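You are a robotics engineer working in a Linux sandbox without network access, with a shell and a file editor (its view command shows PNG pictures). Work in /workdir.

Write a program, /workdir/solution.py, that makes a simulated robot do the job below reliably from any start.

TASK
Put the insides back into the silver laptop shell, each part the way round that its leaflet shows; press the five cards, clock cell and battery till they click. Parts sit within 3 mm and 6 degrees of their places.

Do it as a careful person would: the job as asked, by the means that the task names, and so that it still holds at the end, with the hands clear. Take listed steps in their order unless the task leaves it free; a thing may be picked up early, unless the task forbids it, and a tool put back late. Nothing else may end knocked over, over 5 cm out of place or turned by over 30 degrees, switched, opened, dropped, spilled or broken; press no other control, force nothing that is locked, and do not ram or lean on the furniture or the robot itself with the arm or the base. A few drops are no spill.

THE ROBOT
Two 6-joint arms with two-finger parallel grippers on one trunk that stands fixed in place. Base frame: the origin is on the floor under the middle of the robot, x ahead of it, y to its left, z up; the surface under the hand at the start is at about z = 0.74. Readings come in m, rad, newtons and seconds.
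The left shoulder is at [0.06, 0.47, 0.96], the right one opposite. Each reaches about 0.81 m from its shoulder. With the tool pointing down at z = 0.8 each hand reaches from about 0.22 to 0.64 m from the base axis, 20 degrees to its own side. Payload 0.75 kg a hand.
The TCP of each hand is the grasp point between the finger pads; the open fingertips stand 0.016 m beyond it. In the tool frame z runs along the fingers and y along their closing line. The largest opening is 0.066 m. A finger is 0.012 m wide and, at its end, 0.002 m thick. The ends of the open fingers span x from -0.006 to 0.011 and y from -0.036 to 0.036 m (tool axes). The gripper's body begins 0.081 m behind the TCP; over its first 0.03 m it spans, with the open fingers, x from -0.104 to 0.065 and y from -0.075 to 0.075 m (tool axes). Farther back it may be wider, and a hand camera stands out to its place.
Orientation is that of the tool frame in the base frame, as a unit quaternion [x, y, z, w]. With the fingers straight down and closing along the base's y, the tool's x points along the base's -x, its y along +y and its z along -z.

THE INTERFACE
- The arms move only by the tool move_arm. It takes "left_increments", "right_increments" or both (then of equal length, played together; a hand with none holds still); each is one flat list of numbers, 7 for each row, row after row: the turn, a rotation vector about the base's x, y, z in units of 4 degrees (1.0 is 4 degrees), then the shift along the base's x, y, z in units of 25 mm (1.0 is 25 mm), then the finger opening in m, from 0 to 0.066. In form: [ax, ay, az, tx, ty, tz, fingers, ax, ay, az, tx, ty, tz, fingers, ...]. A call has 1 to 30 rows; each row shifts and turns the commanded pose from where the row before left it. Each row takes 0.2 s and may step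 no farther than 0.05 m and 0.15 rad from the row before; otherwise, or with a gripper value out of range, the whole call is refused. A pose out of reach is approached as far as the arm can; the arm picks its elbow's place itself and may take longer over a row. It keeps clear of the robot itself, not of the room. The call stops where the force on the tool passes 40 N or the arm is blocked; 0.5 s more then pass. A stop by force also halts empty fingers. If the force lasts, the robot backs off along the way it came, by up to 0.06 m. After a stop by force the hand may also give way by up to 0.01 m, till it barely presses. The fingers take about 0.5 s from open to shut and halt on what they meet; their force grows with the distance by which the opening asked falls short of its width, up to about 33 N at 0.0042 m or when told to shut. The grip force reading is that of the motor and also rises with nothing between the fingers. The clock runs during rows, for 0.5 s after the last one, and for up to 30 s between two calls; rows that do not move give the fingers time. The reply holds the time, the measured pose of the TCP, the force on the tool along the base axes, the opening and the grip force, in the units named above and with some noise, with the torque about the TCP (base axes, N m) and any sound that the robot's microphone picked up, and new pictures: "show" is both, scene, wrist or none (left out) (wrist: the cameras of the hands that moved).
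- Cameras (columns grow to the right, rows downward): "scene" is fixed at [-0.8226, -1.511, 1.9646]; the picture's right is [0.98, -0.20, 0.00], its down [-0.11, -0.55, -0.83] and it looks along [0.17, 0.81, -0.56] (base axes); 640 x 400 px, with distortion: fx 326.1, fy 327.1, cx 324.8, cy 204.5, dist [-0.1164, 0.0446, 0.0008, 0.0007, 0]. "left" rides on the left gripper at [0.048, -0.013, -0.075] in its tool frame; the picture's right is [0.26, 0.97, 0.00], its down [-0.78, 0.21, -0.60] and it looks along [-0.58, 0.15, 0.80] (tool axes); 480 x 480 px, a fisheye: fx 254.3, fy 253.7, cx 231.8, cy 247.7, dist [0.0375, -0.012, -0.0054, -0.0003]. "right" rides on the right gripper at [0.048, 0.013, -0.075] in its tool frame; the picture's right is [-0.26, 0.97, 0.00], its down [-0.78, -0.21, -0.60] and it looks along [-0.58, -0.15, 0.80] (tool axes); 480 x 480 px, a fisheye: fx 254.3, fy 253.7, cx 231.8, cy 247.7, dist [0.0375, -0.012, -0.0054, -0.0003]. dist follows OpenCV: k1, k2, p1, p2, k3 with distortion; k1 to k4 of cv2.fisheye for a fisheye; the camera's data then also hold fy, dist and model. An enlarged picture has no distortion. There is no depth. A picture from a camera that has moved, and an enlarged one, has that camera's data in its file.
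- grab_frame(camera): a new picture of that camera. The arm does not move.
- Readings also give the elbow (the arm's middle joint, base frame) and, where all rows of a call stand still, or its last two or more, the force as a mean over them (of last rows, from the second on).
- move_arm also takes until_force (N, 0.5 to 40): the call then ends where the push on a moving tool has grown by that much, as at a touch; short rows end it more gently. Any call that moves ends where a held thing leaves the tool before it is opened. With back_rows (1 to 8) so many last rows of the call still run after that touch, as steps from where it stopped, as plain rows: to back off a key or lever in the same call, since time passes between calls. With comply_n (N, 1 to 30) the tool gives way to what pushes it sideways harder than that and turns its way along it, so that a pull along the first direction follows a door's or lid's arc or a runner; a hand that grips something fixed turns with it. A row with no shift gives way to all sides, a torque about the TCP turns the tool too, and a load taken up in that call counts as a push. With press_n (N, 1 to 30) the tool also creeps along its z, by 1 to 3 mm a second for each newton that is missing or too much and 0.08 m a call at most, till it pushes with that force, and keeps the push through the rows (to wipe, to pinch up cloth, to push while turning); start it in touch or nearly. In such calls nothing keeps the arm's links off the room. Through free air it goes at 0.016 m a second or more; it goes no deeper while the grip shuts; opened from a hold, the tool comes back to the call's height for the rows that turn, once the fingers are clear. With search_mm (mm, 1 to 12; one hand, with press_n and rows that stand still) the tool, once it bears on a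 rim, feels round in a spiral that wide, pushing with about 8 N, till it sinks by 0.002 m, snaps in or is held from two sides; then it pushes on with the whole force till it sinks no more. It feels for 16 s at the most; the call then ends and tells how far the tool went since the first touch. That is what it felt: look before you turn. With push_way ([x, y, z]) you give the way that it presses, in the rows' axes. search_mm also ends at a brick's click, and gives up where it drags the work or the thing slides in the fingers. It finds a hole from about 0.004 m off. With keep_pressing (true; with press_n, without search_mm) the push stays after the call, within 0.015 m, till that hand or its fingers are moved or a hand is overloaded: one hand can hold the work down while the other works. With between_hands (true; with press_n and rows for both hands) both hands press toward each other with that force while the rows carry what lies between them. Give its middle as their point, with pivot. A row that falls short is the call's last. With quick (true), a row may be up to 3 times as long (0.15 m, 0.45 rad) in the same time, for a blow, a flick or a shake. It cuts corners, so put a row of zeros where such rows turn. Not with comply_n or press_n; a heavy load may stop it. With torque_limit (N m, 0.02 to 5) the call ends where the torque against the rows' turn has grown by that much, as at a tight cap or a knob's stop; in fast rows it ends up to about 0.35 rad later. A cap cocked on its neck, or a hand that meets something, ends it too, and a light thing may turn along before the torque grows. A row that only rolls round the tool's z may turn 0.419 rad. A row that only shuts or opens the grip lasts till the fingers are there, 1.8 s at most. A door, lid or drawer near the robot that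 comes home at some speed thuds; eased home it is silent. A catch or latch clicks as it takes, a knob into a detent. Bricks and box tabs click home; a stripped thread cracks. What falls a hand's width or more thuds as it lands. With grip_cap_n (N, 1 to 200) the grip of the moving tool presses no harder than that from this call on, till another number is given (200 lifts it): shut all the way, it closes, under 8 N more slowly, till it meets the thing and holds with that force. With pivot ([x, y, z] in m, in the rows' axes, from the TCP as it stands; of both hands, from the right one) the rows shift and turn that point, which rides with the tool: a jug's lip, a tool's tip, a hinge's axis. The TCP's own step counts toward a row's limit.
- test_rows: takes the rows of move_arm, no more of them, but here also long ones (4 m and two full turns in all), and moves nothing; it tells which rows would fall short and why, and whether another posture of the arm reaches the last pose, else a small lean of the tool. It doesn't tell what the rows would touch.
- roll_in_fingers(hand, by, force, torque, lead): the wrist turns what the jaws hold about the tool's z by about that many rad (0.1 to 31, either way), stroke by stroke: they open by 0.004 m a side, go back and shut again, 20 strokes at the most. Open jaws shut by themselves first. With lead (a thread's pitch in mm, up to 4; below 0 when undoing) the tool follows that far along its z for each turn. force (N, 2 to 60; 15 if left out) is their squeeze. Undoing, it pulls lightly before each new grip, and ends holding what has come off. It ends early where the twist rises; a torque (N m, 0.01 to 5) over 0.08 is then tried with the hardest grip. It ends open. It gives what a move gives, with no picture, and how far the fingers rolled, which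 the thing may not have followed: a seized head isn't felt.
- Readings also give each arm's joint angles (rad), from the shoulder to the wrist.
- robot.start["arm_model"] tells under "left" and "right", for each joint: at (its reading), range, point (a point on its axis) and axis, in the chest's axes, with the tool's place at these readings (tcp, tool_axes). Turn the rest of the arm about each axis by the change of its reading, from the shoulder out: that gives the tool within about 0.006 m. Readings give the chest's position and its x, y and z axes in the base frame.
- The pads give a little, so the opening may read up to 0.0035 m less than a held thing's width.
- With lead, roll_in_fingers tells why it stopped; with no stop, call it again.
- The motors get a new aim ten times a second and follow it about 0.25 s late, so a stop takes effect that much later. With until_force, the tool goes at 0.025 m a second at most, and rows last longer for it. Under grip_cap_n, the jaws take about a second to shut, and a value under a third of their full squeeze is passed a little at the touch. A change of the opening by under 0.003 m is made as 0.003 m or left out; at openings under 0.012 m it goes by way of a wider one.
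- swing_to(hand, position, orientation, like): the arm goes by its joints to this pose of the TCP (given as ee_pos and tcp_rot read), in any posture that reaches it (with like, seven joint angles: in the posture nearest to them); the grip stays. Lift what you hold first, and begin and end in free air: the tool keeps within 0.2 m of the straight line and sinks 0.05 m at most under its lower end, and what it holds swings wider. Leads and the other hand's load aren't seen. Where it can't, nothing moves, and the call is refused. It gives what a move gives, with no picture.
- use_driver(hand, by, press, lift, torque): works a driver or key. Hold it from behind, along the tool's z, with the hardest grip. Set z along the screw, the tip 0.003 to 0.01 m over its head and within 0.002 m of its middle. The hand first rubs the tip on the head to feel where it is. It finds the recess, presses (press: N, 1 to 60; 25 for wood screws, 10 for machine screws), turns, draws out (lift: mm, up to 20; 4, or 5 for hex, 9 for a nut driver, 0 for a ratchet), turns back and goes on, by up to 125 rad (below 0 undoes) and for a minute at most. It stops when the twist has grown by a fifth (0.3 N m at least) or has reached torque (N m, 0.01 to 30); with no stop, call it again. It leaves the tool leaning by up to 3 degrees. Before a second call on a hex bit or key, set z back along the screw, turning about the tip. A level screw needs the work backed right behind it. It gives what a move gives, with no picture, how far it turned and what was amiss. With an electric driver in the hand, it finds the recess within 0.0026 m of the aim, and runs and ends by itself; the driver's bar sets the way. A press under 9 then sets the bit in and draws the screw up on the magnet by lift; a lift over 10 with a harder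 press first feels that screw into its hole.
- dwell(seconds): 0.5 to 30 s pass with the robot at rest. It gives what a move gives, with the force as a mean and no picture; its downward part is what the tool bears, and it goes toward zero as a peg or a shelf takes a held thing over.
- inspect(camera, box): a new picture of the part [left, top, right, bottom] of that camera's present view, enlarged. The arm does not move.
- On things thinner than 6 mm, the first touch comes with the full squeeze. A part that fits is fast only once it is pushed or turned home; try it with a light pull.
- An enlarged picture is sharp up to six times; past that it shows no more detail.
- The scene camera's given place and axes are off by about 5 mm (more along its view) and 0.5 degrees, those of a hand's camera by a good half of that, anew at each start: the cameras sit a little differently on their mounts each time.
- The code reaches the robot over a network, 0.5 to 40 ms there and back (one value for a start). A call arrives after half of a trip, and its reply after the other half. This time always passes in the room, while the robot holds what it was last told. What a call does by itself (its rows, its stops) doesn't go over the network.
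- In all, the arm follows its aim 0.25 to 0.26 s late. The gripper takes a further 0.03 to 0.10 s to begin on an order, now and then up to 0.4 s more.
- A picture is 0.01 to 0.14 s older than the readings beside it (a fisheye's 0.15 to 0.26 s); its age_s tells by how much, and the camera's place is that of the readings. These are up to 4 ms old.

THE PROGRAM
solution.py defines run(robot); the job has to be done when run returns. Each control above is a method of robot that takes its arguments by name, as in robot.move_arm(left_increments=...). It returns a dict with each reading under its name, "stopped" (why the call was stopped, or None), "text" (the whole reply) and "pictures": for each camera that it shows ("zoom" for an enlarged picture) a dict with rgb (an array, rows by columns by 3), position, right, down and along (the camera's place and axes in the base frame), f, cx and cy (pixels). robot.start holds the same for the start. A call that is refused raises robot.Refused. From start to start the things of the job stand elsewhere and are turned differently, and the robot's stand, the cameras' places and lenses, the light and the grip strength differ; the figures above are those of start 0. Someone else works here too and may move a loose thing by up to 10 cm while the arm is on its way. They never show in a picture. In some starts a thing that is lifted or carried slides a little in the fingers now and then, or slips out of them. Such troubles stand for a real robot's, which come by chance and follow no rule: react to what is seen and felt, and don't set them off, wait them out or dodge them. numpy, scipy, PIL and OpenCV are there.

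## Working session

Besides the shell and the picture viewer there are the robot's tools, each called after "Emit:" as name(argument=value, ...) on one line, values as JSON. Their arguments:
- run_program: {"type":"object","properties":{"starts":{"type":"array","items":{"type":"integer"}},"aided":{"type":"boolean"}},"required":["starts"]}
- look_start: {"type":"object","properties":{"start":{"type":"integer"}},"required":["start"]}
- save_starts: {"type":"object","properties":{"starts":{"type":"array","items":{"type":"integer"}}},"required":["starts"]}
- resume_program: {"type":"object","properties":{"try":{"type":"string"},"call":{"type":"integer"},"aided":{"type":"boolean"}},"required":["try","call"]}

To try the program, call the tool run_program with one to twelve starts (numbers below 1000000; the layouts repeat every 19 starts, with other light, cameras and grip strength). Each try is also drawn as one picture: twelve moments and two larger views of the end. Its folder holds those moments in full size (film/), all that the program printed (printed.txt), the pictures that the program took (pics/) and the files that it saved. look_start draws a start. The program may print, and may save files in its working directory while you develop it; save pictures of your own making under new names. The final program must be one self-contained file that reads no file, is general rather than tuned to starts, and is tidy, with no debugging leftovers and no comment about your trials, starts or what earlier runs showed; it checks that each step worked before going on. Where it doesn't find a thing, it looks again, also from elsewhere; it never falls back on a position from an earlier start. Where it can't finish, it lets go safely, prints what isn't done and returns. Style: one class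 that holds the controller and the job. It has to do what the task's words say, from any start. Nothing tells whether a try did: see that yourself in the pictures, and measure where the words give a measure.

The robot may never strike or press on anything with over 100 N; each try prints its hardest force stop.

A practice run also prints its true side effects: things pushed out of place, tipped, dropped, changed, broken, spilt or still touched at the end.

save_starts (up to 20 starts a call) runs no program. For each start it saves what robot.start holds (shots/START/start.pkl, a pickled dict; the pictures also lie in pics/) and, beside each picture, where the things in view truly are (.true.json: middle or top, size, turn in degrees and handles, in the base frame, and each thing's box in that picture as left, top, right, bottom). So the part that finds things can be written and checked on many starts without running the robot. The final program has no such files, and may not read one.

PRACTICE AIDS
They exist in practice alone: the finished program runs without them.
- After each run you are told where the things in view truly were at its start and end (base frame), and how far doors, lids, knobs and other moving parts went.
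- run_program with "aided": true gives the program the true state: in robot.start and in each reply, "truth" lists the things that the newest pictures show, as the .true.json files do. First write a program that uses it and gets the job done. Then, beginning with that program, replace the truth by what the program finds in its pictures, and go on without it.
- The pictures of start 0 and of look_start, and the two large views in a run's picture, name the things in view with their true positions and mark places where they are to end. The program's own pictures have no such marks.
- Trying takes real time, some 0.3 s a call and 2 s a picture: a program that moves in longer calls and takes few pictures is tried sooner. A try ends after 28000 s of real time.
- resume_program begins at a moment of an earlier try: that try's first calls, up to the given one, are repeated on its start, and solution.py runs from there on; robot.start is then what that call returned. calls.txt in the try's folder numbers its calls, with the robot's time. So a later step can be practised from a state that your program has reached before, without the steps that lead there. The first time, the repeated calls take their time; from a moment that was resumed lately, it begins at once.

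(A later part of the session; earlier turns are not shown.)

```bash
cd /workdir && wc -l src/*.py && cat src/p_plan.py
```

```text
   165 src/a_geom.py
   491 src/b_models.py
   399 src/c_vision.py
   281 src/m_motion.py
   110 src/n_look.py
   303 src/o_find.py
   108 src/p_plan.py
   287 src/q_handle.py
   257 src/r_plates.py
   101 src/z_job.py
  2502 total

    # Planning which hand takes a part, how, and by way of which places.

    def strain(self, hand, tips, blind=False):
        """How awkward poses are for an arm and, unless it goes blind, its camera; infinite where they are too much."""
        above = flat(0, 0, .03) @ tips
        spare = np.minimum(leeway(self.solve(hand, tips)), leeway(self.solve(hand, above)) + .05)
        slant = np.arccos(tips[..., 2, :3] @ unit(LENS[hand]))
        cost = (.08 / np.maximum(spare, .01) + np.square(np.maximum(0, slant / DEG - 40) / 15)
                + 5 * np.square(1 - self.headroom(hand, tips)))
        return np.where((spare > .05) & (blind | (slant < 63 * DEG)) & self.allowed(hand, tips), cost, np.inf)

    def strains(self, places, options):
        """The strain by place, hand and grip."""
        tips = places[..., None, :, :] @ options.tips
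        return np.stack([self.strain(hand, tips, options.rough) for hand in HANDS], -2)

    def efforts(self, part, place, options):
        """The cost by hand and grip of holding a part at a place: the strain, and the want of room for the fingers."""
        room = clearance(apply(place, options.points), self.things(part))
        crowding = np.where(room > .1 * MM, .8 * MM / (np.maximum(room, 0) + .5 * MM), np.inf)
        return self.strains(place, options) + crowding

    def giving(self, part, home, options):
        """The cost by hand and grip of putting a part in its place. A fallen one is to be tipped over instead. That
        takes a grip that leans far back, best at the end that goes up; the jack always goes over toward its own x."""
        if part.kind not in FALLEN:
            return self.efforts(part, part.base.pose @ home, options)
        back = options.tips[:, :3, 0]
        able = (back[:, 2] > .38) & ((back[:, 0] < -.5) | (FALLEN[part.kind] != 'jack'))
        costs = 7 - 12 * back[:, 2] + 40 * (back * options.tips[:, :3, 3]).sum(1)
        return np.tile(np.where(able, costs, np.inf), (len(HANDS), 1))

    def free_places(self, part):
        """Poses where a part could be put down for a while, on the mat or on the shell's floor."""
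        outside = product(np.arange(-.45, .46, .03), np.arange(-.33, .34, .03))
        spots = [(x, y, 0) for x, y in outside if abs(x) > .2 or abs(y) > .14]
        spots += product(np.arange(-.16, .17, .02), np.arange(-.093, .1, .0155), [.004])
        spots = [spot for spot, (x, y, _) in zip(spots, apply(self.shell.pose, spots))
                 if .245 < x < .68 and cv2.pointPolygonTest(self.mat, (x, y), True) > .045]
        local = np.array([flat(*spot, yaw * DEG) for spot in spots for yaw in range(0, 360, 30)])
        places, spacing = self.shell.pose @ local, max(.008, norm(corners(part.solids)).max() / 5)
        points = apply(places, footprint(part.solids, spacing)) - UP * .02
        fittings = SimpleNamespace(solids=self.shell.solids[1:], pose=self.shell.pose)
        free = clearance(points, [fittings, *self.things(part, self.shell)]) > .007
        return places[free & ((local[:, 2, 3] > 0) | (clearance(points, [self.shell]) > .007))]

    def tow_path(self, part, place):
        return np.array([nudged(part.pose, difference(place, part.pose) * share) for share in np.linspace(.1, 1, 7)])

    def tow_places(self, part):
        """Poses that a part can be dragged to in a straight line, keeping well away from the hinges, which topple."""
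        moves = product(np.arange(-.14, .03, .02), np.arange(-.24, .25, .03), range(-60, 61, 15))
        paths = np.array([self.tow_path(part, nudged(part.pose, (x, y, 0, 0, 0, yaw * DEG))) for x, y, yaw in moves])
        points = apply(paths, footprint(part.solids, .02)) - UP * .02
        wide = clearance(points, [other for other in self.loose(part) if other.kind == 'hinge'], .025)
        return paths[(clearance(points, self.things(part)).min(1) > .006) & (wide.min(1) >= wide[:, 0]), -1]

    def route(self, part, options, taking, away=None):
        """The cheapest next leg of a part's way: a hand, a grip, and the relay to put it down at (None for its place).
        `taking` is the cost so far by hand and grip. With `away` it is only to be put aside, far from that point."""
        rough = options.rough[0]
        aside, towed = rough or away is not None, rough and part.kind in TOWING
        thin = FALLEN.get(part.kind, part.kind) in THIN
        detour, hovering = (6, UP * 1.5 * MM) if thin else (3, 0)
        homes = [part.home @ flat(0, 0, 0, yaw * DEG) for yaw in EQUAL_TURNS.get(part.kind, [0])]
        costs = taking + np.array([self.giving(part, home, options) for home in homes]) + (np.inf if aside else 0)
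        turned, hand, grip = np.unravel_index(costs.argmin(), costs.shape)
        best = SimpleNamespace(cost=costs.min(), hand=HANDS[hand], grip=grip, relay=None, home=homes[turned])

        places = [] if best.cost < detour + 2 else self.tow_places(part) if towed else self.free_places(part)
        if away is not None:
            far = norm(places[:, :3, 3] - away) > max(ROOM, norm(part.pose[:3, 3] - away) + .1)
            places = places[far & (places[:, 2, 3] < self.table + .002)]
        if len(places):
            later = grips(part.kind)
            giving = np.min([self.giving(part, home, later) for home in homes], 0)
            giving = np.minimum(giving, 8 if aside and np.isfinite(giving).any() else np.inf) + later.costs
            hopes = np.concatenate([
                (self.strains(some, options) + taking).min((1, 2)) + (self.strains(some, later) + giving).min((1, 2))
                for some in np.array_split(places, len(places) // 40 + 1)])
            for count, index in enumerate(np.argsort(hopes)[:300]):
                if hopes[index] + detour >= best.cost or count > 20 and best.relay is not None:
                    break
                place = places[index]
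                costs = taking + self.efforts(part, shifted(place, hovering), options)
                for midway in self.tow_path(part, place) if towed else ():
                    costs = costs + self.efforts(part, midway, options) / 100
                cost = costs.min() + (self.efforts(part, place, later) + giving).min() + detour
                if cost < best.cost:
                    hand, grip = np.unravel_index(costs.argmin(), costs.shape)
                    best = SimpleNamespace(cost=cost, hand=HANDS[hand], grip=grip, relay=place)
        best.tip, best.width, best.rough, best.towed = options.tips[best.grip], options.widths[best.grip], rough, towed
        return best

    def plan(self, part, away=None):
        """How to take a part and where to, if at all. One that cannot be pinched well is first brought nearer."""
        for rough in (False, True):
            options = grips(part.kind, rough)
            taking = self.efforts(part, part.pose, options) + options.costs
            taking += sum(2.5 * np.exp(-np.square(options.tips - tip).sum((1, 2)) / .2) for tip in part.shunned)
            keep = np.flatnonzero(np.isfinite(taking).any(0))
            if len(keep):
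                options = SimpleNamespace(**{key: values[keep] for key, values in vars(options).items()})
                leg = self.route(part, options, taking[:, keep], away)
                if np.isfinite(leg.cost):
                    return leg
        return None
```

```bash
cd /workdir && cat src/r_plates.py
```

```text
    # The caddy and the drive.

    def easiest(self, part, paths, costs, gap, margin):
        """Out of some paths for the fingertips, the easiest that an arm can follow without touching other things."""
        totals = []
        for hand in HANDS:
            smooth = np.abs(np.diff(self.solve(hand, paths), axis=1)).max((1, 2)) < 1.2
            totals.append(np.where(smooth, self.strain(hand, paths).mean(1) + costs, np.inf))
        for index in np.argsort(totals, axis=None)[:np.isfinite(totals).sum()]:
            hand, choice = divmod(index, len(paths))
            if clearance(apply(paths[choice], gripper(gap)), self.things(part), margin).min() >= margin:
                return SimpleNamespace(hand=HANDS[hand], choice=choice, path=paths[choice], gap=gap,
                                       cost=totals[hand][choice])
        return None

    def berths(self, part):
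        """Poses along the shell's rim where a plate can be tipped up, each with the easiest way to do that."""
        paths, costs = levers(part.kind, 15)
        paths = np.concatenate([flat(-.006, 0, 0) @ paths[:, :1], paths], 1)
        tried = [place for kind, place in self.tried_berths if kind == part.kind]
        others, found = self.things(part, *self.assembly(self.shell)), []
        for side in range(4):
            out, along = np.roll(SHELL_HALVES, side)
            frame, back = self.shell.pose @ quarter(side), -out - PLATES[part.kind][0] / 2
            for across in np.arange(.004 - along, along - .004, .012):
                place = frame @ flat(back, across, 0)
                grip = frame @ flat(back, np.clip(across, .028 - along, along - .028), 0)
                worn = sum(norm((place - before)[:3, 3]) < .04 for before in tried) > 2
                if worn or clearance(apply(place, footprint(part.solids)), others) <= .004:
                    continue
                berth = self.easiest(part, grip @ paths, costs, WIDEST, 1.5 * MM)
                if berth:
                    berth.place, berth.grip = place, grip
                    berth.cost += 4 * max(0, abs(across) + .06 - along) / .06
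                    found.append(berth)
        return found

    def pushing(self, part, side, places, heights=None):
        """The easiest way, if any, to push a plate toward a side, through poses that are turned to that side.
        Fingers that start near the table's edge keep higher, so that they cannot catch on it."""
        length, _, gap = halves(part.kind, side)
        rears = np.array([places[0] @ flat(-.005, 0, 0), *places]) @ flat(-length, 0, 0)
        heights = heights or ((4.5, 7) if cv2.pointPolygonTest(self.mat, rears[0, :2, 3], True) > .035 else (7,))
        for shut in (False, True) if norm(rears[-1, :3, 3] - rears[0, :3, 3]) < .09 else (False,):
            tips, costs = pushers(part.kind, heights, shut)
            push = self.easiest(part, rears @ tips[:, None], costs, 0 if shut else gap, .6 * MM)
            if push:
                push.places = places
                return push
        return None

    def floor_plan(self, part):
        """Functions that tell how far points x + i y lie from other things, and how far inside the mat's edge."""
        step, (taken, mat) = .002, np.zeros((2, 900, 900), np.uint8)
        for thing in self.things(part):
            for solid in thing.solids:
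                outline = apply(thing.pose, level(solid, 0))[:, :2]
                cv2.fillConvexPoly(taken, np.int32(np.rint((outline + (0, .9)) / step)), 1)
        cv2.fillConvexPoly(mat, np.int32((self.mat + (0, .9)) / step), 1)

        def gauge(mask):
            distances = cv2.distanceTransform(mask, cv2.DIST_L2, 5) * step
            return lambda points: distances[tuple(
                np.clip(np.rint(np.array([points.imag + .9, points.real]) / step), 0, 899).astype(int))]

        return gauge(1 - taken), gauge(mat)

    def push_graph(self, part, berths):
        """Spots (x + i y, yaw) for a plate: its own, the berths', and free ones scattered over the mat between them.
        With them goes a function that tells which steady motions from a spot keep clear and on the mat."""
        room, inland = self.floor_plan(part)
        edge = .3 * PLATES[part.kind][0]
        tips = np.array([(1, 1), (-1, 1), (-1, -1), (1, -1), (1, 1)]) * PLATES[part.kind][:2] / 2 @ (1, 1j)
        outline = np.concatenate([np.linspace(start, end, 8, endpoint=False) for start, end in pairwise(tips)])
        places = part.pose, *(berth.place for berth in berths)
        known = np.array([(complex(*place[:2, 3]), yaw_of(place)) for place in places])
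        random = np.random.default_rng(0).random((3, 90000))
        spots = np.c_[.15 + .55 * random[0] + 1.4j * (random[1] - .5), 2 * np.pi * random[2]]
        spots = spots[inland(spots[:, 0]) > edge]
        for point in outline:
            spots = spots[room(spots[:, 0] + np.exp(1j * spots[:, 1]) * point) > .007]
        detour = np.abs(spots[:, 0] - known[0, 0]) + np.abs(spots[:, :1] - known[1:, 0]).min(1)

        def passable(start, way, angle):
            positions, headings = glide(start, way, angle, np.linspace(0, 1, 11))
            rooms = room(positions[..., None] + headings[..., None] * outline).min(2)
            needed = np.minimum(np.linspace(rooms[:, 0], rooms[:, -1], 11).T - .002, .005)
            on_mat = inland(positions) >= np.minimum(inland(positions[:, :1]), .9 * edge)
            return (rooms >= needed).all(1) & (rooms[:, 1:-2] > 0).all(1) & on_mat.all(1)

        return np.vstack([known, spots[np.argsort(detour * random[0, :len(spots)] ** .3)[:2000]]]), passable

    def push_reach(self, part, spots):
        """By side and spot: which of the ways to push a plate are within an arm's reach."""
        tips = np.concatenate([pushers(part.kind, (4.5,), shut)[0] for shut in (False, True)])
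        places = level_poses(spots[:, 0], np.exp(1j * spots[:, 1]), self.table)[:, None]
        rears = (places @ quarter(side) @ flat(-halves(part.kind, side)[0], 0, 0) for side in range(4))
        return np.array([np.hstack([self.allowed(hand, rear @ tips) for hand in HANDS]) for rear in rears])

    def push_between(self, part, start, end):
        """The easiest way, if any, to push a plate steadily from one spot to another."""
        way, angle = twist(start, end)
        side, across, _ = thrust(part.kind, way, angle)
        positions, headings = glide(start, way, angle, np.linspace(0, 1, int(abs(way) / .012) + 2))
        return self.pushing(part, side, level_poses(positions, headings * 1j ** side, self.table) @ flat(0, across, 0))

    def next_push(self, part, berths):
        """The first of the fewest steady pushes that take a plate to a berth, if there are any, by an A* search."""
        spots, passable = self.push_graph(part, berths)
        able, count = self.push_reach(part, spots), len(berths)
        ends = np.array([berth.cost / 3 for berth in berths])
        remaining = np.r_[0, ends, 1 + (3 * np.abs(spots[count + 1:, :1] - spots[1:count + 1, 0]) + ends).min(1)]
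        brink = 100 * np.maximum(0, STAND + .03 + .5 * PLATES[part.kind][0] - spots[:, 0].real)
        queue, firsts, waiting = [(0, 0, 0, 0)], {}, np.ones(len(spots), bool)
        while queue:
            _, cost, here, before = heappop(queue)
            if not waiting[here]:
                continue
            if here:
                push = self.push_between(part, spots[before], spots[here])
                if not push:
                    continue
                firsts[here] = firsts.get(before, push)
                if here <= count:
                    return firsts[here]
            waiting[here] = False
            way, angle = twist(spots[here], spots)
            side, _, slip = thrust(part.kind, way, angle)
            totals = cost + 1 + 3 * np.abs(way) + .5 * slip ** 2 + brink
            near = np.flatnonzero((slip < 1) & (np.abs(way) < .2) & waiting)
            near = near[(able[side[near], here] & able[side[near], near]).any(1)]
            for index in near[passable(spots[here], way[near], angle[near])]:
                heappush(queue, (totals[index] + remaining[index], totals[index], index, here))
        return None

    def shove(self, part, push):
        hand, first, places = push.hand, push.path[0], push.places
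        self.travel(hand, shifted(first, UP * .025), opening=push.gap, grip_cap_n=200)
        touch = self.hover(hand, shifted(first, UP * .012))
        if self.lower(hand, first, 0, -1, touch) > 3 * MM:
            self.withdraw(hand)
            raise RuntimeError('the fingers met something beside it')
        self.move(hand, *push.path[1:], pace=.007, push=.7 * places[len(places) // 2, :3, 0], free=False)
        reached = places[norm(push.path[1:, :3, 3] - self.tip(hand)[:3, 3]).argmin()]
        self.withdraw(hand, -.004 * reached[:3, 0])
        self.update(part, reached @ inverse(places[0]) @ part.pose)

    def lever(self, part, berth, offset, vigour):
        """Presses a plate, which lies at an offset from its berth, against the shell with one finger's pad and tips
        it up on to its foot. The foot wedges the shell aside by about half the plate's thickness."""
        hand, ahead, (length, _, thickness) = berth.hand, berth.place[:3, 0], PLATES[part.kind]
        path = flat(*(offset - ahead * (offset @ ahead))) @ (berth.grip @ levers(part.kind, 2)[0][berth.choice])
        first = shifted(path[0], ahead * (offset @ ahead - .006))
        self.travel(hand, shifted(first, UP * .025), opening=WIDEST, grip_cap_n=200)
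        touch = self.hover(hand, shifted(first, UP * .012))
        self.lower(hand, first, 0, -1, touch)
        self.move(hand, path[0], pace=.003, push=2 * ahead, free=False, wait=2)
        miss = (self.tip(hand) - path[0])[:3, 3]
        if abs(miss @ ahead) > .007:
            self.withdraw(hand, -.004 * ahead)
            raise RuntimeError('it does not lie against the shell')

        angles = np.radians(np.arange(2, 91, 2))[:, None]
        along, onward = ahead * np.cos(angles) - UP * np.sin(angles), ahead * np.sin(angles) + UP * np.cos(angles)
        push = along * np.interp(angles, np.radians([0, 60, 80, 90]), [3.5, 6, 5, 2]) + onward * np.cos(angles)
        rim = self.surface(apply(berth.place, (length / 2 + MM, 0, 0)), part) - self.table
        overhang = np.maximum(0, thickness * np.sin(angles) - rim * np.abs(np.tan(angles)))
        yielding = vigour * thickness * np.interp(angles, np.radians([50, 90]), [0, .55])
        shifts = miss * (1, 1, 0) + ahead * (overhang + yielding)
        joints = [self.solve(hand, shifted(tip, shift)) for tip, shift in zip(path[1:], shifts)]
        self.play(hand, joints, push=vigour * push, free=False, wait=2)
        self.move(hand, shifted(self.tip(hand), UP * .012), pace=.002)
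        self.withdraw(hand)

    def stand_up(self, part, berth):
        """Sets a plate on edge, more vigorously with each try, and takes it to be an upright part from then on."""
        kind, ahead, offset = part.kind, berth.place[:3, 0], (part.pose - berth.place)[:3, 3] * (1, 1, 0)
        tries = sum(other == kind for other, _ in self.tried_berths)
        self.tried_berths.append((kind, berth.place))
        self.lever(part, berth, offset, min(1.4, 1 + .2 * tries))
        part.lying = SimpleNamespace(kind=kind, solids=part.solids, home=part.home, pose=flat(*offset) @ berth.place)
        self.reshape(part, 'upright ' + kind)
        part.home = part.home @ flat(-SHORT[kind], 0, 0) @ tipped(kind, SLANT) @ upright(kind)
        backed = shifted(part.lying.pose, -ahead * (offset @ ahead + PLATES[kind][2]))
        part.pose = backed @ tipped(kind, np.pi / 2) @ upright(kind)
        before = self.shell.pose
        self.follow_shell(part.pose[:3, 3] + .1 * ahead)
        part.pose = self.shell.pose @ inverse(before) @ part.pose

    def flatten(self, part, place):
        """Takes an upright plate to be a lying one again."""
        self.reshape(part, part.lying.kind)
        part.home, part.pose, part.lying, part.misses = part.lying.home, place, None, 0

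    def lay_down(self, hand):
        """Lets a plate that stands on its foot at a slant down into the shell, as gently as there is room for."""
        hold, tip = self.held[hand], self.tip(hand)
        kind = hold.part.lying.kind
        place = tip @ hold.place @ inverse(upright(kind)) @ inverse(tipped(kind, SLANT))
        place = flat(*place[:2, 3], self.table + .004, yaw_of(place)) @ flat(min(SHORT[kind], .006), 0, 0)
        paths, drops = lowerings(kind)
        paths, costs = place @ paths, np.full(len(paths), np.inf)
        for index in np.flatnonzero(np.isfinite(self.strain(hand, paths).sum(1))):
            swing = norm(turn_vector(paths[index, 0, :3, :3] @ tip[:3, :3].T))
            room = clearance(apply(paths[index], gripper(UNDER_PLATE)), self.things(), .0015).min()
            costs[index] = drops[index] / 3 + 4 * swing + 5e3 * (.0015 - room)
        self.held[hand] = None
        self.flatten(hold.part, place)
        self.play(hand, [], opening=UNDER_PLATE, wait=3, grip_cap_n=200)
        self.move(hand, *paths[costs.argmin()], pace=.004)
        self.withdraw(hand)

    def nudge(self, part):
        """Pushes a plate that lies on or near its place toward it, from the side where it stands out most.
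        While it does not budge, the other sides are tried in turn."""
        home, choices = part.base.pose @ part.home, []
        if abs(yaw_of(inverse(home) @ part.pose)) > 30 * DEG:
            raise RuntimeError('it lies across the shell')
        for side in range(4):
            frame, (length, width, _) = home @ quarter(side), halves(part.kind, side)
            rear = apply(inverse(frame) @ part.pose @ quarter(side), [(-length, -width, 0), (-length, width, 0)])
            out, across, height = -length - rear[:, 0].min(), rear[:, 1].mean(), max(0, rear[:, 2].mean())
            places = frame @ [flat(x, across, height) for x in np.linspace(-out, .002, 5)]
            choices.append((min(out, .003) + height / 2, side, places))
        _, side, places = sorted(choices, reverse=True)[part.misses % 4]
        push = self.pushing(part, side, places, (3, 4, 5, 6, 7, 8))
        if not push:
            raise RuntimeError('the fingers have no room to push it home')
        self.shove(part, push)

    def coax(self, part):
        """One step for a plate that lies flat: a nudge if it is in the shell, else a push or tipping it up."""
        before = (inverse(self.shell.pose) @ part.pose)[:3, 3]
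        if np.all(np.abs(before[:2]) < SHELL_HALVES):
            if part.misses > 5:
                raise RuntimeError('it is stuck short of its place')
            self.nudge(part)
            self.inspect(part)
            budged = norm((inverse(self.shell.pose) @ part.pose)[:3, 3] - before) >= MM
            part.misses = 0 if budged else part.misses + 1
            return
        berths, push = self.berths(part), None
        for berth in berths:
            miss = inverse(berth.place) @ part.pose
            short, aside, askew = -miss[0, 3], abs(miss[1, 3]), abs(yaw_of(miss))
            if short < .015 and aside < .007 and askew < 6 * DEG:
                self.stand_up(part, berth)
                return
            if short < .035 and aside < .007 and askew < 20 * DEG:
                push = self.pushing(part, 0, np.array([part.pose, *self.tow_path(part, berth.place)]))
        if berths and not push:
            push = self.next_push(part, berths)
        if push:
            self.shove(part, push)
        else:
            self.make_room(part)
```

```bash
cd /workdir && cat src/q_handle.py src/z_job.py
```

```text
    # Taking parts and putting them down.

    def pinch(self, hand, part):
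        """Shuts the fingers with the squeeze that suits a part; gives their gap."""
        self.play(hand, [], opening=0, wait=1, grip_cap_n=HANDLING[part.kind].squeeze)
        return self.reading[hand + '_finger_gap']

    def approach(self, part, leg):
        """Brings the open fingers down round a part, after a last look at it; gives their opening."""
        hand = leg.hand
        gaps = np.minimum(leg.width + MM * np.array([14, 10, 7, 5, 3.5]), WIDEST)
        points = apply(part.pose @ leg.tip, np.array([gripper(gap) for gap in gaps])) + UP * 2 * MM
        roomiest = gaps[clearance(points, self.things(part), 1.5 * MM).argmax()]
        opening = AROUND_PLATE if part.lying else max(roomiest, .012)
        depth = min(corners(part.solids)[:, 2].max() - leg.tip[2, 3], .014)
        self.travel(hand, shifted(part.pose @ leg.tip, UP * (depth + .014)), opening=opening, wait=3)

        views = self.masked([self.snapshot(hand, self.middle(part), self.span(part))], part)
        found = refit(part.solids, part.pose, views, doubts(part.kind, .003, .002, .02, .04))
        if found.quality > (.35 if part.lying else .5):
            self.update(part, found.pose)
        elif not leg.rough:
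            raise RuntimeError('it has moved')

        goal = part.pose @ leg.tip
        touch = self.hover(hand, shifted(goal, UP * max(depth + .003, .006)))
        grounded = part.kind in (*CARDS, *FALLEN) and part.pose[2, 3] < self.table + PEDESTAL - 3 * MM
        stop = -2.5 * MM * min(2, part.misses + grounded)
        height = self.lower(hand, goal, stop, depth if opening < leg.width + .006 else -2 * MM, touch)
        if not stop - MM < height < 2.5 * MM:
            self.hop(hand, goal, 3 * MM)
            self.lower(hand, goal, stop, -2 * MM, touch)
        return opening

    def pick(self, part, leg):
        """Pinches a part, and checks by the fingers' gap that it is between them."""
        opening = self.approach(part, leg)
        gap = self.pinch(leg.hand, part)
        least = min(pinch[3] for pinch in PINCHES[part.kind]) * MM if leg.rough else leg.width
        if not max(.002, least - .008) < gap < leg.width + .005:
            part.misses += 1
            self.release(leg.hand, opening)
            raise RuntimeError('the fingers missed it')
        place = inverse(self.tip(leg.hand)) @ part.pose
        place[1, 3] = inverse(leg.tip)[1, 3]
        self.held[leg.hand] = SimpleNamespace(part=part, place=place, width=min(leg.width, gap + .0035), seen=False)
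        part.misses, part.placed = 0, False

    def measure_hold(self, hand, again=False):
        """Looks how the held part lies in the fingers. Once that is known, it can only have slid between the pads."""
        hold, tip, error = self.held[hand], self.tip(hand), .002 if again else .003
        part, guess = hold.part, tip @ hold.place
        view = self.snapshot(hand, self.middle(part, guess), self.span(part))
        solids, trust = part.solids, 1
        if part.kind == 'hinge':
            view, solids, trust = hide(view, bodies(solids[3:], guess)), solids[:3], np.array([1, 1, .3, .3, .3, .3])
        doubt = np.array(doubts(part.kind, error, error, .08, .08))
        if again:
            closing = np.square(hold.place[1, :3])
            least = .3 * MM * np.repeat([1, 2 / self.span(part)], 3)
            doubt = doubt * np.sqrt(np.abs(np.r_[1 - closing, closing])) + least

        found = (fit if part.lying else refit)(solids, guess, [view], doubt * trust, 2 * error)
        if found.quality < .7 and not part.lying:
            score = 1.2 * merit(found)
            for tilt in (0, .1, -.1, .2, -.2):
                slid = fit(solids, tip @ pose(UP * 2 * MM, turn([0, tilt, 0])) @ hold.place, [view], doubt, 2 * error)
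                if slid.quality > .55 and merit(slid) > score:
                    found, score = slid, merit(slid)
        change = difference(found.pose, guess)
        if found.quality > (.33 if norm(change[:3]) < 2.5 * MM and norm(change[3:]) < 5 * DEG else .45):
            hold.place, hold.seen = inverse(tip) @ found.pose, True
        elif not part.lying:
            raise RuntimeError('it is not in the fingers as it should be')

    def lose(self, hand):
        """Notes that the held part has fallen, to be sought under the hand."""
        hold, self.held[hand] = self.held[hand], None
        place = self.tip(hand) @ hold.place
        hold.part.pose = flat(*place[:2, 3], self.surface(place[:3, 3], hold.part), yaw_of(place))
        self.dropped.add(hold.part.kind)
        raise RuntimeError('it slipped out of the fingers')

    def release(self, hand, opening=None):
        """Opens the fingers a little and draws them up. A plate on edge is first left to settle between them."""
        hold, self.held[hand] = self.held[hand], None
        if hold:
            hold.part.pose = self.tip(hand) @ hold.place
        self.play(hand, [], opening=opening or max(hold.width + .0035, .012), wait=2, grip_cap_n=200)
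        if hold and hold.part.lying:
            self.play(hand, [], wait=3)
            self.play(hand, [], opening=AROUND_PLATE, wait=3)
        tip = self.tip(hand)
        self.move(hand, shifted(tip, UP * .006), pace=.002)
        self.move(hand, self.raised(hand, self.tip(hand), tip[2, 3] + .03), pace=.01)

    def over(self, hand, place, height):
        """The pose of the fingertips with the held part some way above a place."""
        return shifted(place @ inverse(self.held[hand].place), UP * height)

    def put_down(self, hand, place):
        hold, height = self.held[hand], .016
        self.travel(hand, self.over(hand, place, .026), wait=3)
        if hold.seen:
            with suppress(RuntimeError):
                self.measure_hold(hand, again=True)
                height = .005
        touch = self.hover(hand, self.over(hand, place, height))
        self.lower(hand, place, -.01, 0, touch)
        self.release(hand)
        if hold.part.lying:
            hold.part.pose = flat(*hold.part.pose[:2, 3], place[2, 3], yaw_of(hold.part.pose))

    def tip_over(self, hand):
        """Turns the held part on toward its proper side and lets go of it as low as the hand can get over free mat."""
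        part, width, start = self.held[hand].part, self.held[hand].width, self.tip(hand)
        turned = pose(rotation=tool_axes(0, (76 if 'jack' in part.kind else 112) * DEG - np.arcsin(start[2, 0])))
        turned[2, 3] = max(.013 - apply(turned, BODY)[:, 2].min(), .003 - self.bulk(hand, turned)[:, 2].min())
        places = self.free_places(part)
        places = places[places[:, 2, 3] < self.table + .002]
        tips = places @ turned
        rooms = clearance(places[:, None, :3, 3] - UP * .1, self.things(), self.span(part) / 2 + .02)
        costs = self.strain(hand, flat(0, 0, .01) @ tips, True) + 5 * norm((tips - start)[:, :3, 3]) - 150 * rooms
        for best in np.argsort(costs)[:np.isfinite(costs).sum()]:
            if clearance(self.bulk(hand, tips[best]), self.things()) > .008:
                break
        else:
            raise RuntimeError('there is no room to turn it over')
        self.travel(hand, shifted(tips[best], UP * .008))
        self.move(hand, tips[best], pace=.002, wait=2)
        self.release(hand, width + .014)
        part.pose = flat(*part.pose[:2, 3], self.table, yaw_of(places[best]))

    # Putting parts into their places.

    def dab(self, hand, goal, height, touch):
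        """As long as the held part rests on a rim, sets it down again on a widening spiral. Gives its last height."""
        hold, top = self.held[hand], height
        handling, overhang = HANDLING[hold.part.kind], -apply(inverse(hold.place), gripper(hold.width))[:, 2].min()
        depth = handling.rim - handling.drop
        for count in range(1, 13):
            if height < max(handling.drop + .35 * depth, overhang + .9 * MM, top - .7 * depth):
                break
            spot = shifted(goal, .3 * MM * np.sqrt(count) * np.array([np.cos(2.4 * count), np.sin(2.4 * count), 0]))
            self.hop(hand, spot, 3.5 * MM)
            top, height = max(top, height), self.lower(hand, spot, -.004, height, touch)
        return height

    def rub(self, hand, goal):
        """Rubs a long part round on its rim, more firmly with each round, so that one end after the other drops in."""
        ring = np.array([turn(UP * angle)[0] for angle in np.arange(20) * np.pi / 10] + [np.zeros(3)] * 3)
        for force in (.7, 1.4, 2.1, 2.8):
            miss, _ = self.steering(hand, goal)
            if miss[2] > -2.5 * MM:
                break
            tip = shifted(self.tip(hand), (*miss[:2], 0))
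            path = [self.solve(hand, shifted(tip, 1.5 * MM * ray)) for ray in ring]
            self.play(hand, path, push=force * np.cross(ring, UP) - 2 * UP, free=False)

    def insert(self, hand, home):
        """Brings the held part over its place, lines the two up by sight and feels it in."""
        hold = self.held[hand]
        part, rim = hold.part, HANDLING[hold.part.kind].rim
        target, part.clicks = part.base.pose @ home, self.clicks
        self.travel(hand, self.over(hand, target, .026), wait=3)
        self.measure_hold(hand, again=True)
        view = self.snapshot(hand, target[:3, 3], max(self.span(part) + .04, .13))
        goal = self.register(part.base, hide(view, bodies(part.solids, self.tip(hand) @ hold.place))) @ home
        touch = self.hover(hand, self.over(hand, goal, rim + 4.5 * MM))
        height = self.lower(hand, goal, -.004, rim, touch)
        if part.kind == 'battery':
            self.rub(hand, goal)
        else:
            height = self.dab(hand, goal, height, touch)
        if part.kind == 'hinge' and height > .8 * rim:
            raise RuntimeError('it does not go on to its pins')
        if part.lying:
            self.lay_down(hand)
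        else:
            self.release(hand)

    def inspect(self, part):
        """Looks at a part and at what it sits on; tells whether it is in its place.
        A small part that will not click takes two views to show its height and tilt.
        The battery and the cell only have to lie near enough to be pressed in."""
        roughly = part.kind in ('battery', 'cell')
        play = 2 if roughly else 1.25 if part.placed else 1
        miss = inverse(part.base.pose @ part.home) @ part.pose
        seats = [flat(0, 0, 0, yaw * DEG) for yaw in EQUAL_TURNS.get(part.kind, [0])]
        seat = min(seats, key=lambda turned: abs(yaw_of(inverse(turned) @ miss)))
        views, doubt, points = [], doubts(part.kind, .003, .003, .08, .08), corners(part.solids)
        for wish in None, (90, 20):
            view = self.look(self.middle(part), self.span(part) + .03, wish=wish)
            base = self.register(part.base, view, part)
            views += self.masked([view], part)
            views[-1].camera = inverse(base @ part.home) @ view.camera
            found = max(fit(part.solids, seat, views, doubt, .005), refit(part.solids, miss, views, doubt, .005),
                        key=merit)
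            miss = found.pose if found.quality > .5 else miss
            offset, height = norm(miss[:2, 3]), (apply(miss, points) - points)[:, 2].max()
            askew = 0 if part.kind == 'cell' else abs(yaw_of(inverse(seat) @ miss))
            part.placed = (found.quality > .55 and offset < 2.2 * MM * play and askew < 4 * DEG * play
                           and (roughly or height < 3.2 * MM * play))
            if part.placed and part.kind in (*CLICKING, *PLATES, 'board') or found.quality > .75 and offset > 4 * MM:
                break
        self.update(part, part.base.pose @ part.home @ (flat(*miss[:2, 3], 0, yaw_of(miss)) if part.placed else miss))
        return part.placed

    def press(self, part):
        """Presses a part down with the shut fingers, harder and harder, until it clicks."""
        top = UP * corners(part.solids)[:, 2].max()
        tips = [part.pose @ pose(top, tool_axes(heading * DEG, lean * DEG))
                for heading in range(0, 360, 30) for lean in range(-18, 49, 6)]
        tips = np.array([shifted(tip, UP * abs(tip[2, 0]) * 5 * MM) for tip in tips])
        free = clearance(apply(tips, gripper(0)), self.things(part)) > 2 * MM
        costs = np.where(free, [self.strain(hand, tips) + 4 * tips[:, 2, 0] ** 2 for hand in HANDS], np.inf)
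        if not np.isfinite(costs).any():
            raise RuntimeError('it cannot be reached to press it')
        hand, tip = HANDS[costs.argmin() // len(tips)], tips[costs.argmin() % len(tips)]
        self.travel(hand, shifted(tip, UP * .02), opening=0, grip_cap_n=10)
        self.hover(hand, shifted(tip, UP * .003))
        for force in (8, 13, 19, 25, 30):
            stopped = self.send(hand, [self.aim[hand]] * 8, press_n=force, push_way=[0, 0, -1])
            part.clicked = self.clicks > part.clicks
            if stopped or part.clicked:
                break
        self.move(hand, shifted(self.tip(hand), UP * .02), pace=.005)
        if not part.clicked:
            raise RuntimeError('it did not click')

    def deliver(self, part, leg, away):
        """Puts the held part in its place or, failing that, somewhere better; tells whether it got there."""
        hand, hold = leg.hand, self.held[leg.hand]
        if leg.towed:
            self.move(hand, *flat(0, 0, .004) @ self.tow_path(part, leg.relay) @ inverse(hold.place), pace=.008)
            self.release(hand)
            return True
        self.move(hand, shifted(self.tip(hand), UP * .02), pace=.005)
        if part.kind in FALLEN and leg.relay is None:
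            self.tip_over(hand)
            return True
        if not leg.rough and part.kind not in FALLEN:
            self.measure_hold(hand)
            grip = grip_set(part.kind, [shifted(inverse(hold.place), UP * .9 * MM)], [hold.width], [0])
            leg = self.route(part, grip, np.array([[0 if other == hand else np.inf] for other in HANDS]), away)
        if np.isfinite(leg.cost) and leg.relay is None:
            self.insert(hand, leg.home)
            return self.inspect(part)
        self.put_down(hand, part.pose if leg.relay is None else leg.relay)
        return leg.relay is not None

    def fetch(self, part, away=None):
        """One leg of a part's way. A grip with which that does not work out is shunned from then on."""
        leg = self.plan(part, away)
        if leg:
            part.shunned.append(leg.tip)
            self.pick(part, leg)
            if self.deliver(part, leg, away):
                part.shunned.pop()
        elif away is None:
            self.make_room(part)
        else:
            raise RuntimeError(f'the {part.kind} is in its way')

    def put_aside(self, part, point):
        self.locate(part)
        if part.kind not in PINCHES:
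            raise RuntimeError(f'the {part.kind} is in its way')
        self.fetch(part, point)

    def make_room(self, part):
        """Puts aside the loose part that lies nearest to one that is hemmed in."""
        point = part.pose[:3, 3]
        others = [other for other in self.loose(part) if other.kind in PINCHES]
        distances = [norm(other.pose[:3, 3] - point) for other in others]
        if min(distances, default=np.inf) >= ROOM + .1:
            raise RuntimeError('there is no way to bring it to its place')
        self.put_aside(others[np.argmin(distances)], point)

    def clear_place(self, part):
        """Puts aside the loose parts that lie where one belongs."""
        own = part.lying or part
        home = part.base.pose @ own.home
        for other in self.loose(part):
            if clearance(apply(home, footprint(own.solids)) - UP * .02, [other]) < -2 * MM:
                self.put_aside(other, home[:3, 3])

    # The job.

    def done(self, part):
        return part.placed and (part.clicked or part.kind not in CLICKING)

    def due(self, part):
        """Whether the parts that go under one are in."""
        return all(other.placed for other in self.parts if other.kind in UNDER.get(part.kind, []))

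    def let_go(self):
        """Puts down whatever is held, where it was taken from, and lifts the hands."""
        for hand in HANDS:
            with suppress(*self.troubles):
                if self.held[hand]:
                    self.put_down(hand, self.held[hand].part.pose)
            with suppress(*self.troubles):
                if self.held[hand]:
                    self.release(hand)
                elif self.tip(hand)[2, 3] < self.table + .04:
                    self.withdraw(hand)

    def recover(self, part):
        """After a setback: frees the hands and looks how things stand."""
        self.let_go()
        with suppress(*self.troubles):
            home = (part.base.pose @ part.home)[:3, 3]
            self.follow_shell((self.shell.pose[:3, 3] + 2 * home) / 3)
            if part.pose is not None and not part.lying and norm(part.pose[:2, 3] - home[:2]) < .008:
                self.inspect(part)

    def advance(self, part):
        """Takes a part one step nearer to its place."""
        part.trouble = 'it would not go into its place'
        self.clear_place(part)
        self.pair_off(part)
        self.locate(part)
        if part.kind in PLATES:
            self.coax(part)
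        else:
            self.fetch(part)

    def work_on(self, part):
        """Goes on with one part until it is done or has had too many setbacks.
        One that does not click when pressed twice is taken out and put in again."""
        attempts, patience = (32, 8) if part.kind in PLATES or part.lying else (14, 6)
        setbacks = presses = 0
        for _ in range(attempts):
            try:
                if part.placed and presses < 2:
                    presses += 1
                    self.press(part)
                else:
                    presses = 0
                    self.advance(part)
            except self.troubles as trouble:
                part.trouble, setbacks = str(trouble), setbacks + 1
                self.recover(part)
            if self.done(part) or setbacks >= patience or part.pose is None:
                return

    def review(self):
        """Looks again at the parts that are neither latched nor held down by others."""
        for part in self.parts:
            if part.placed and part.kind not in (*CLICKING, *join(UNDER.values())):
                part.trouble = 'it has not stayed in its place'
                with suppress(*self.troubles):
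                    self.inspect(part)

    def assemble(self, parts):
        """Goes through some parts in their order, and up to twice more for any that are left undone."""
        for _ in range(3):
            self.sweep()
            for part in parts:
                if not self.done(part) and self.due(part):
                    if part.kind == 'caddy':
                        self.sweep()  # The plates are pushed across the table, which has to be known afresh.
                    self.work_on(part)
            self.review()
            if all(map(self.done, parts)):
                return

    def run(self):
        """Does the job. The tall hinges are easily knocked out, so they wait till all else is in."""
        try:
            self.calibrate()
            self.assemble([part for part in self.parts if part.kind != 'hinge'])
            self.assemble(self.parts)
        except self.troubles as trouble:
            print(f'The work broke off: {trouble}.')
        self.let_go()
        for hand in HANDS:
            with suppress(*self.troubles):
                self.travel(hand, PARKED[hand], opening=WIDEST)
        for part in self.parts:
            if not self.done(part):
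                print(f'Not done: the {part.kind} ({part.trouble}).')


def run(robot):
    LaptopAssembler(robot).run()
```

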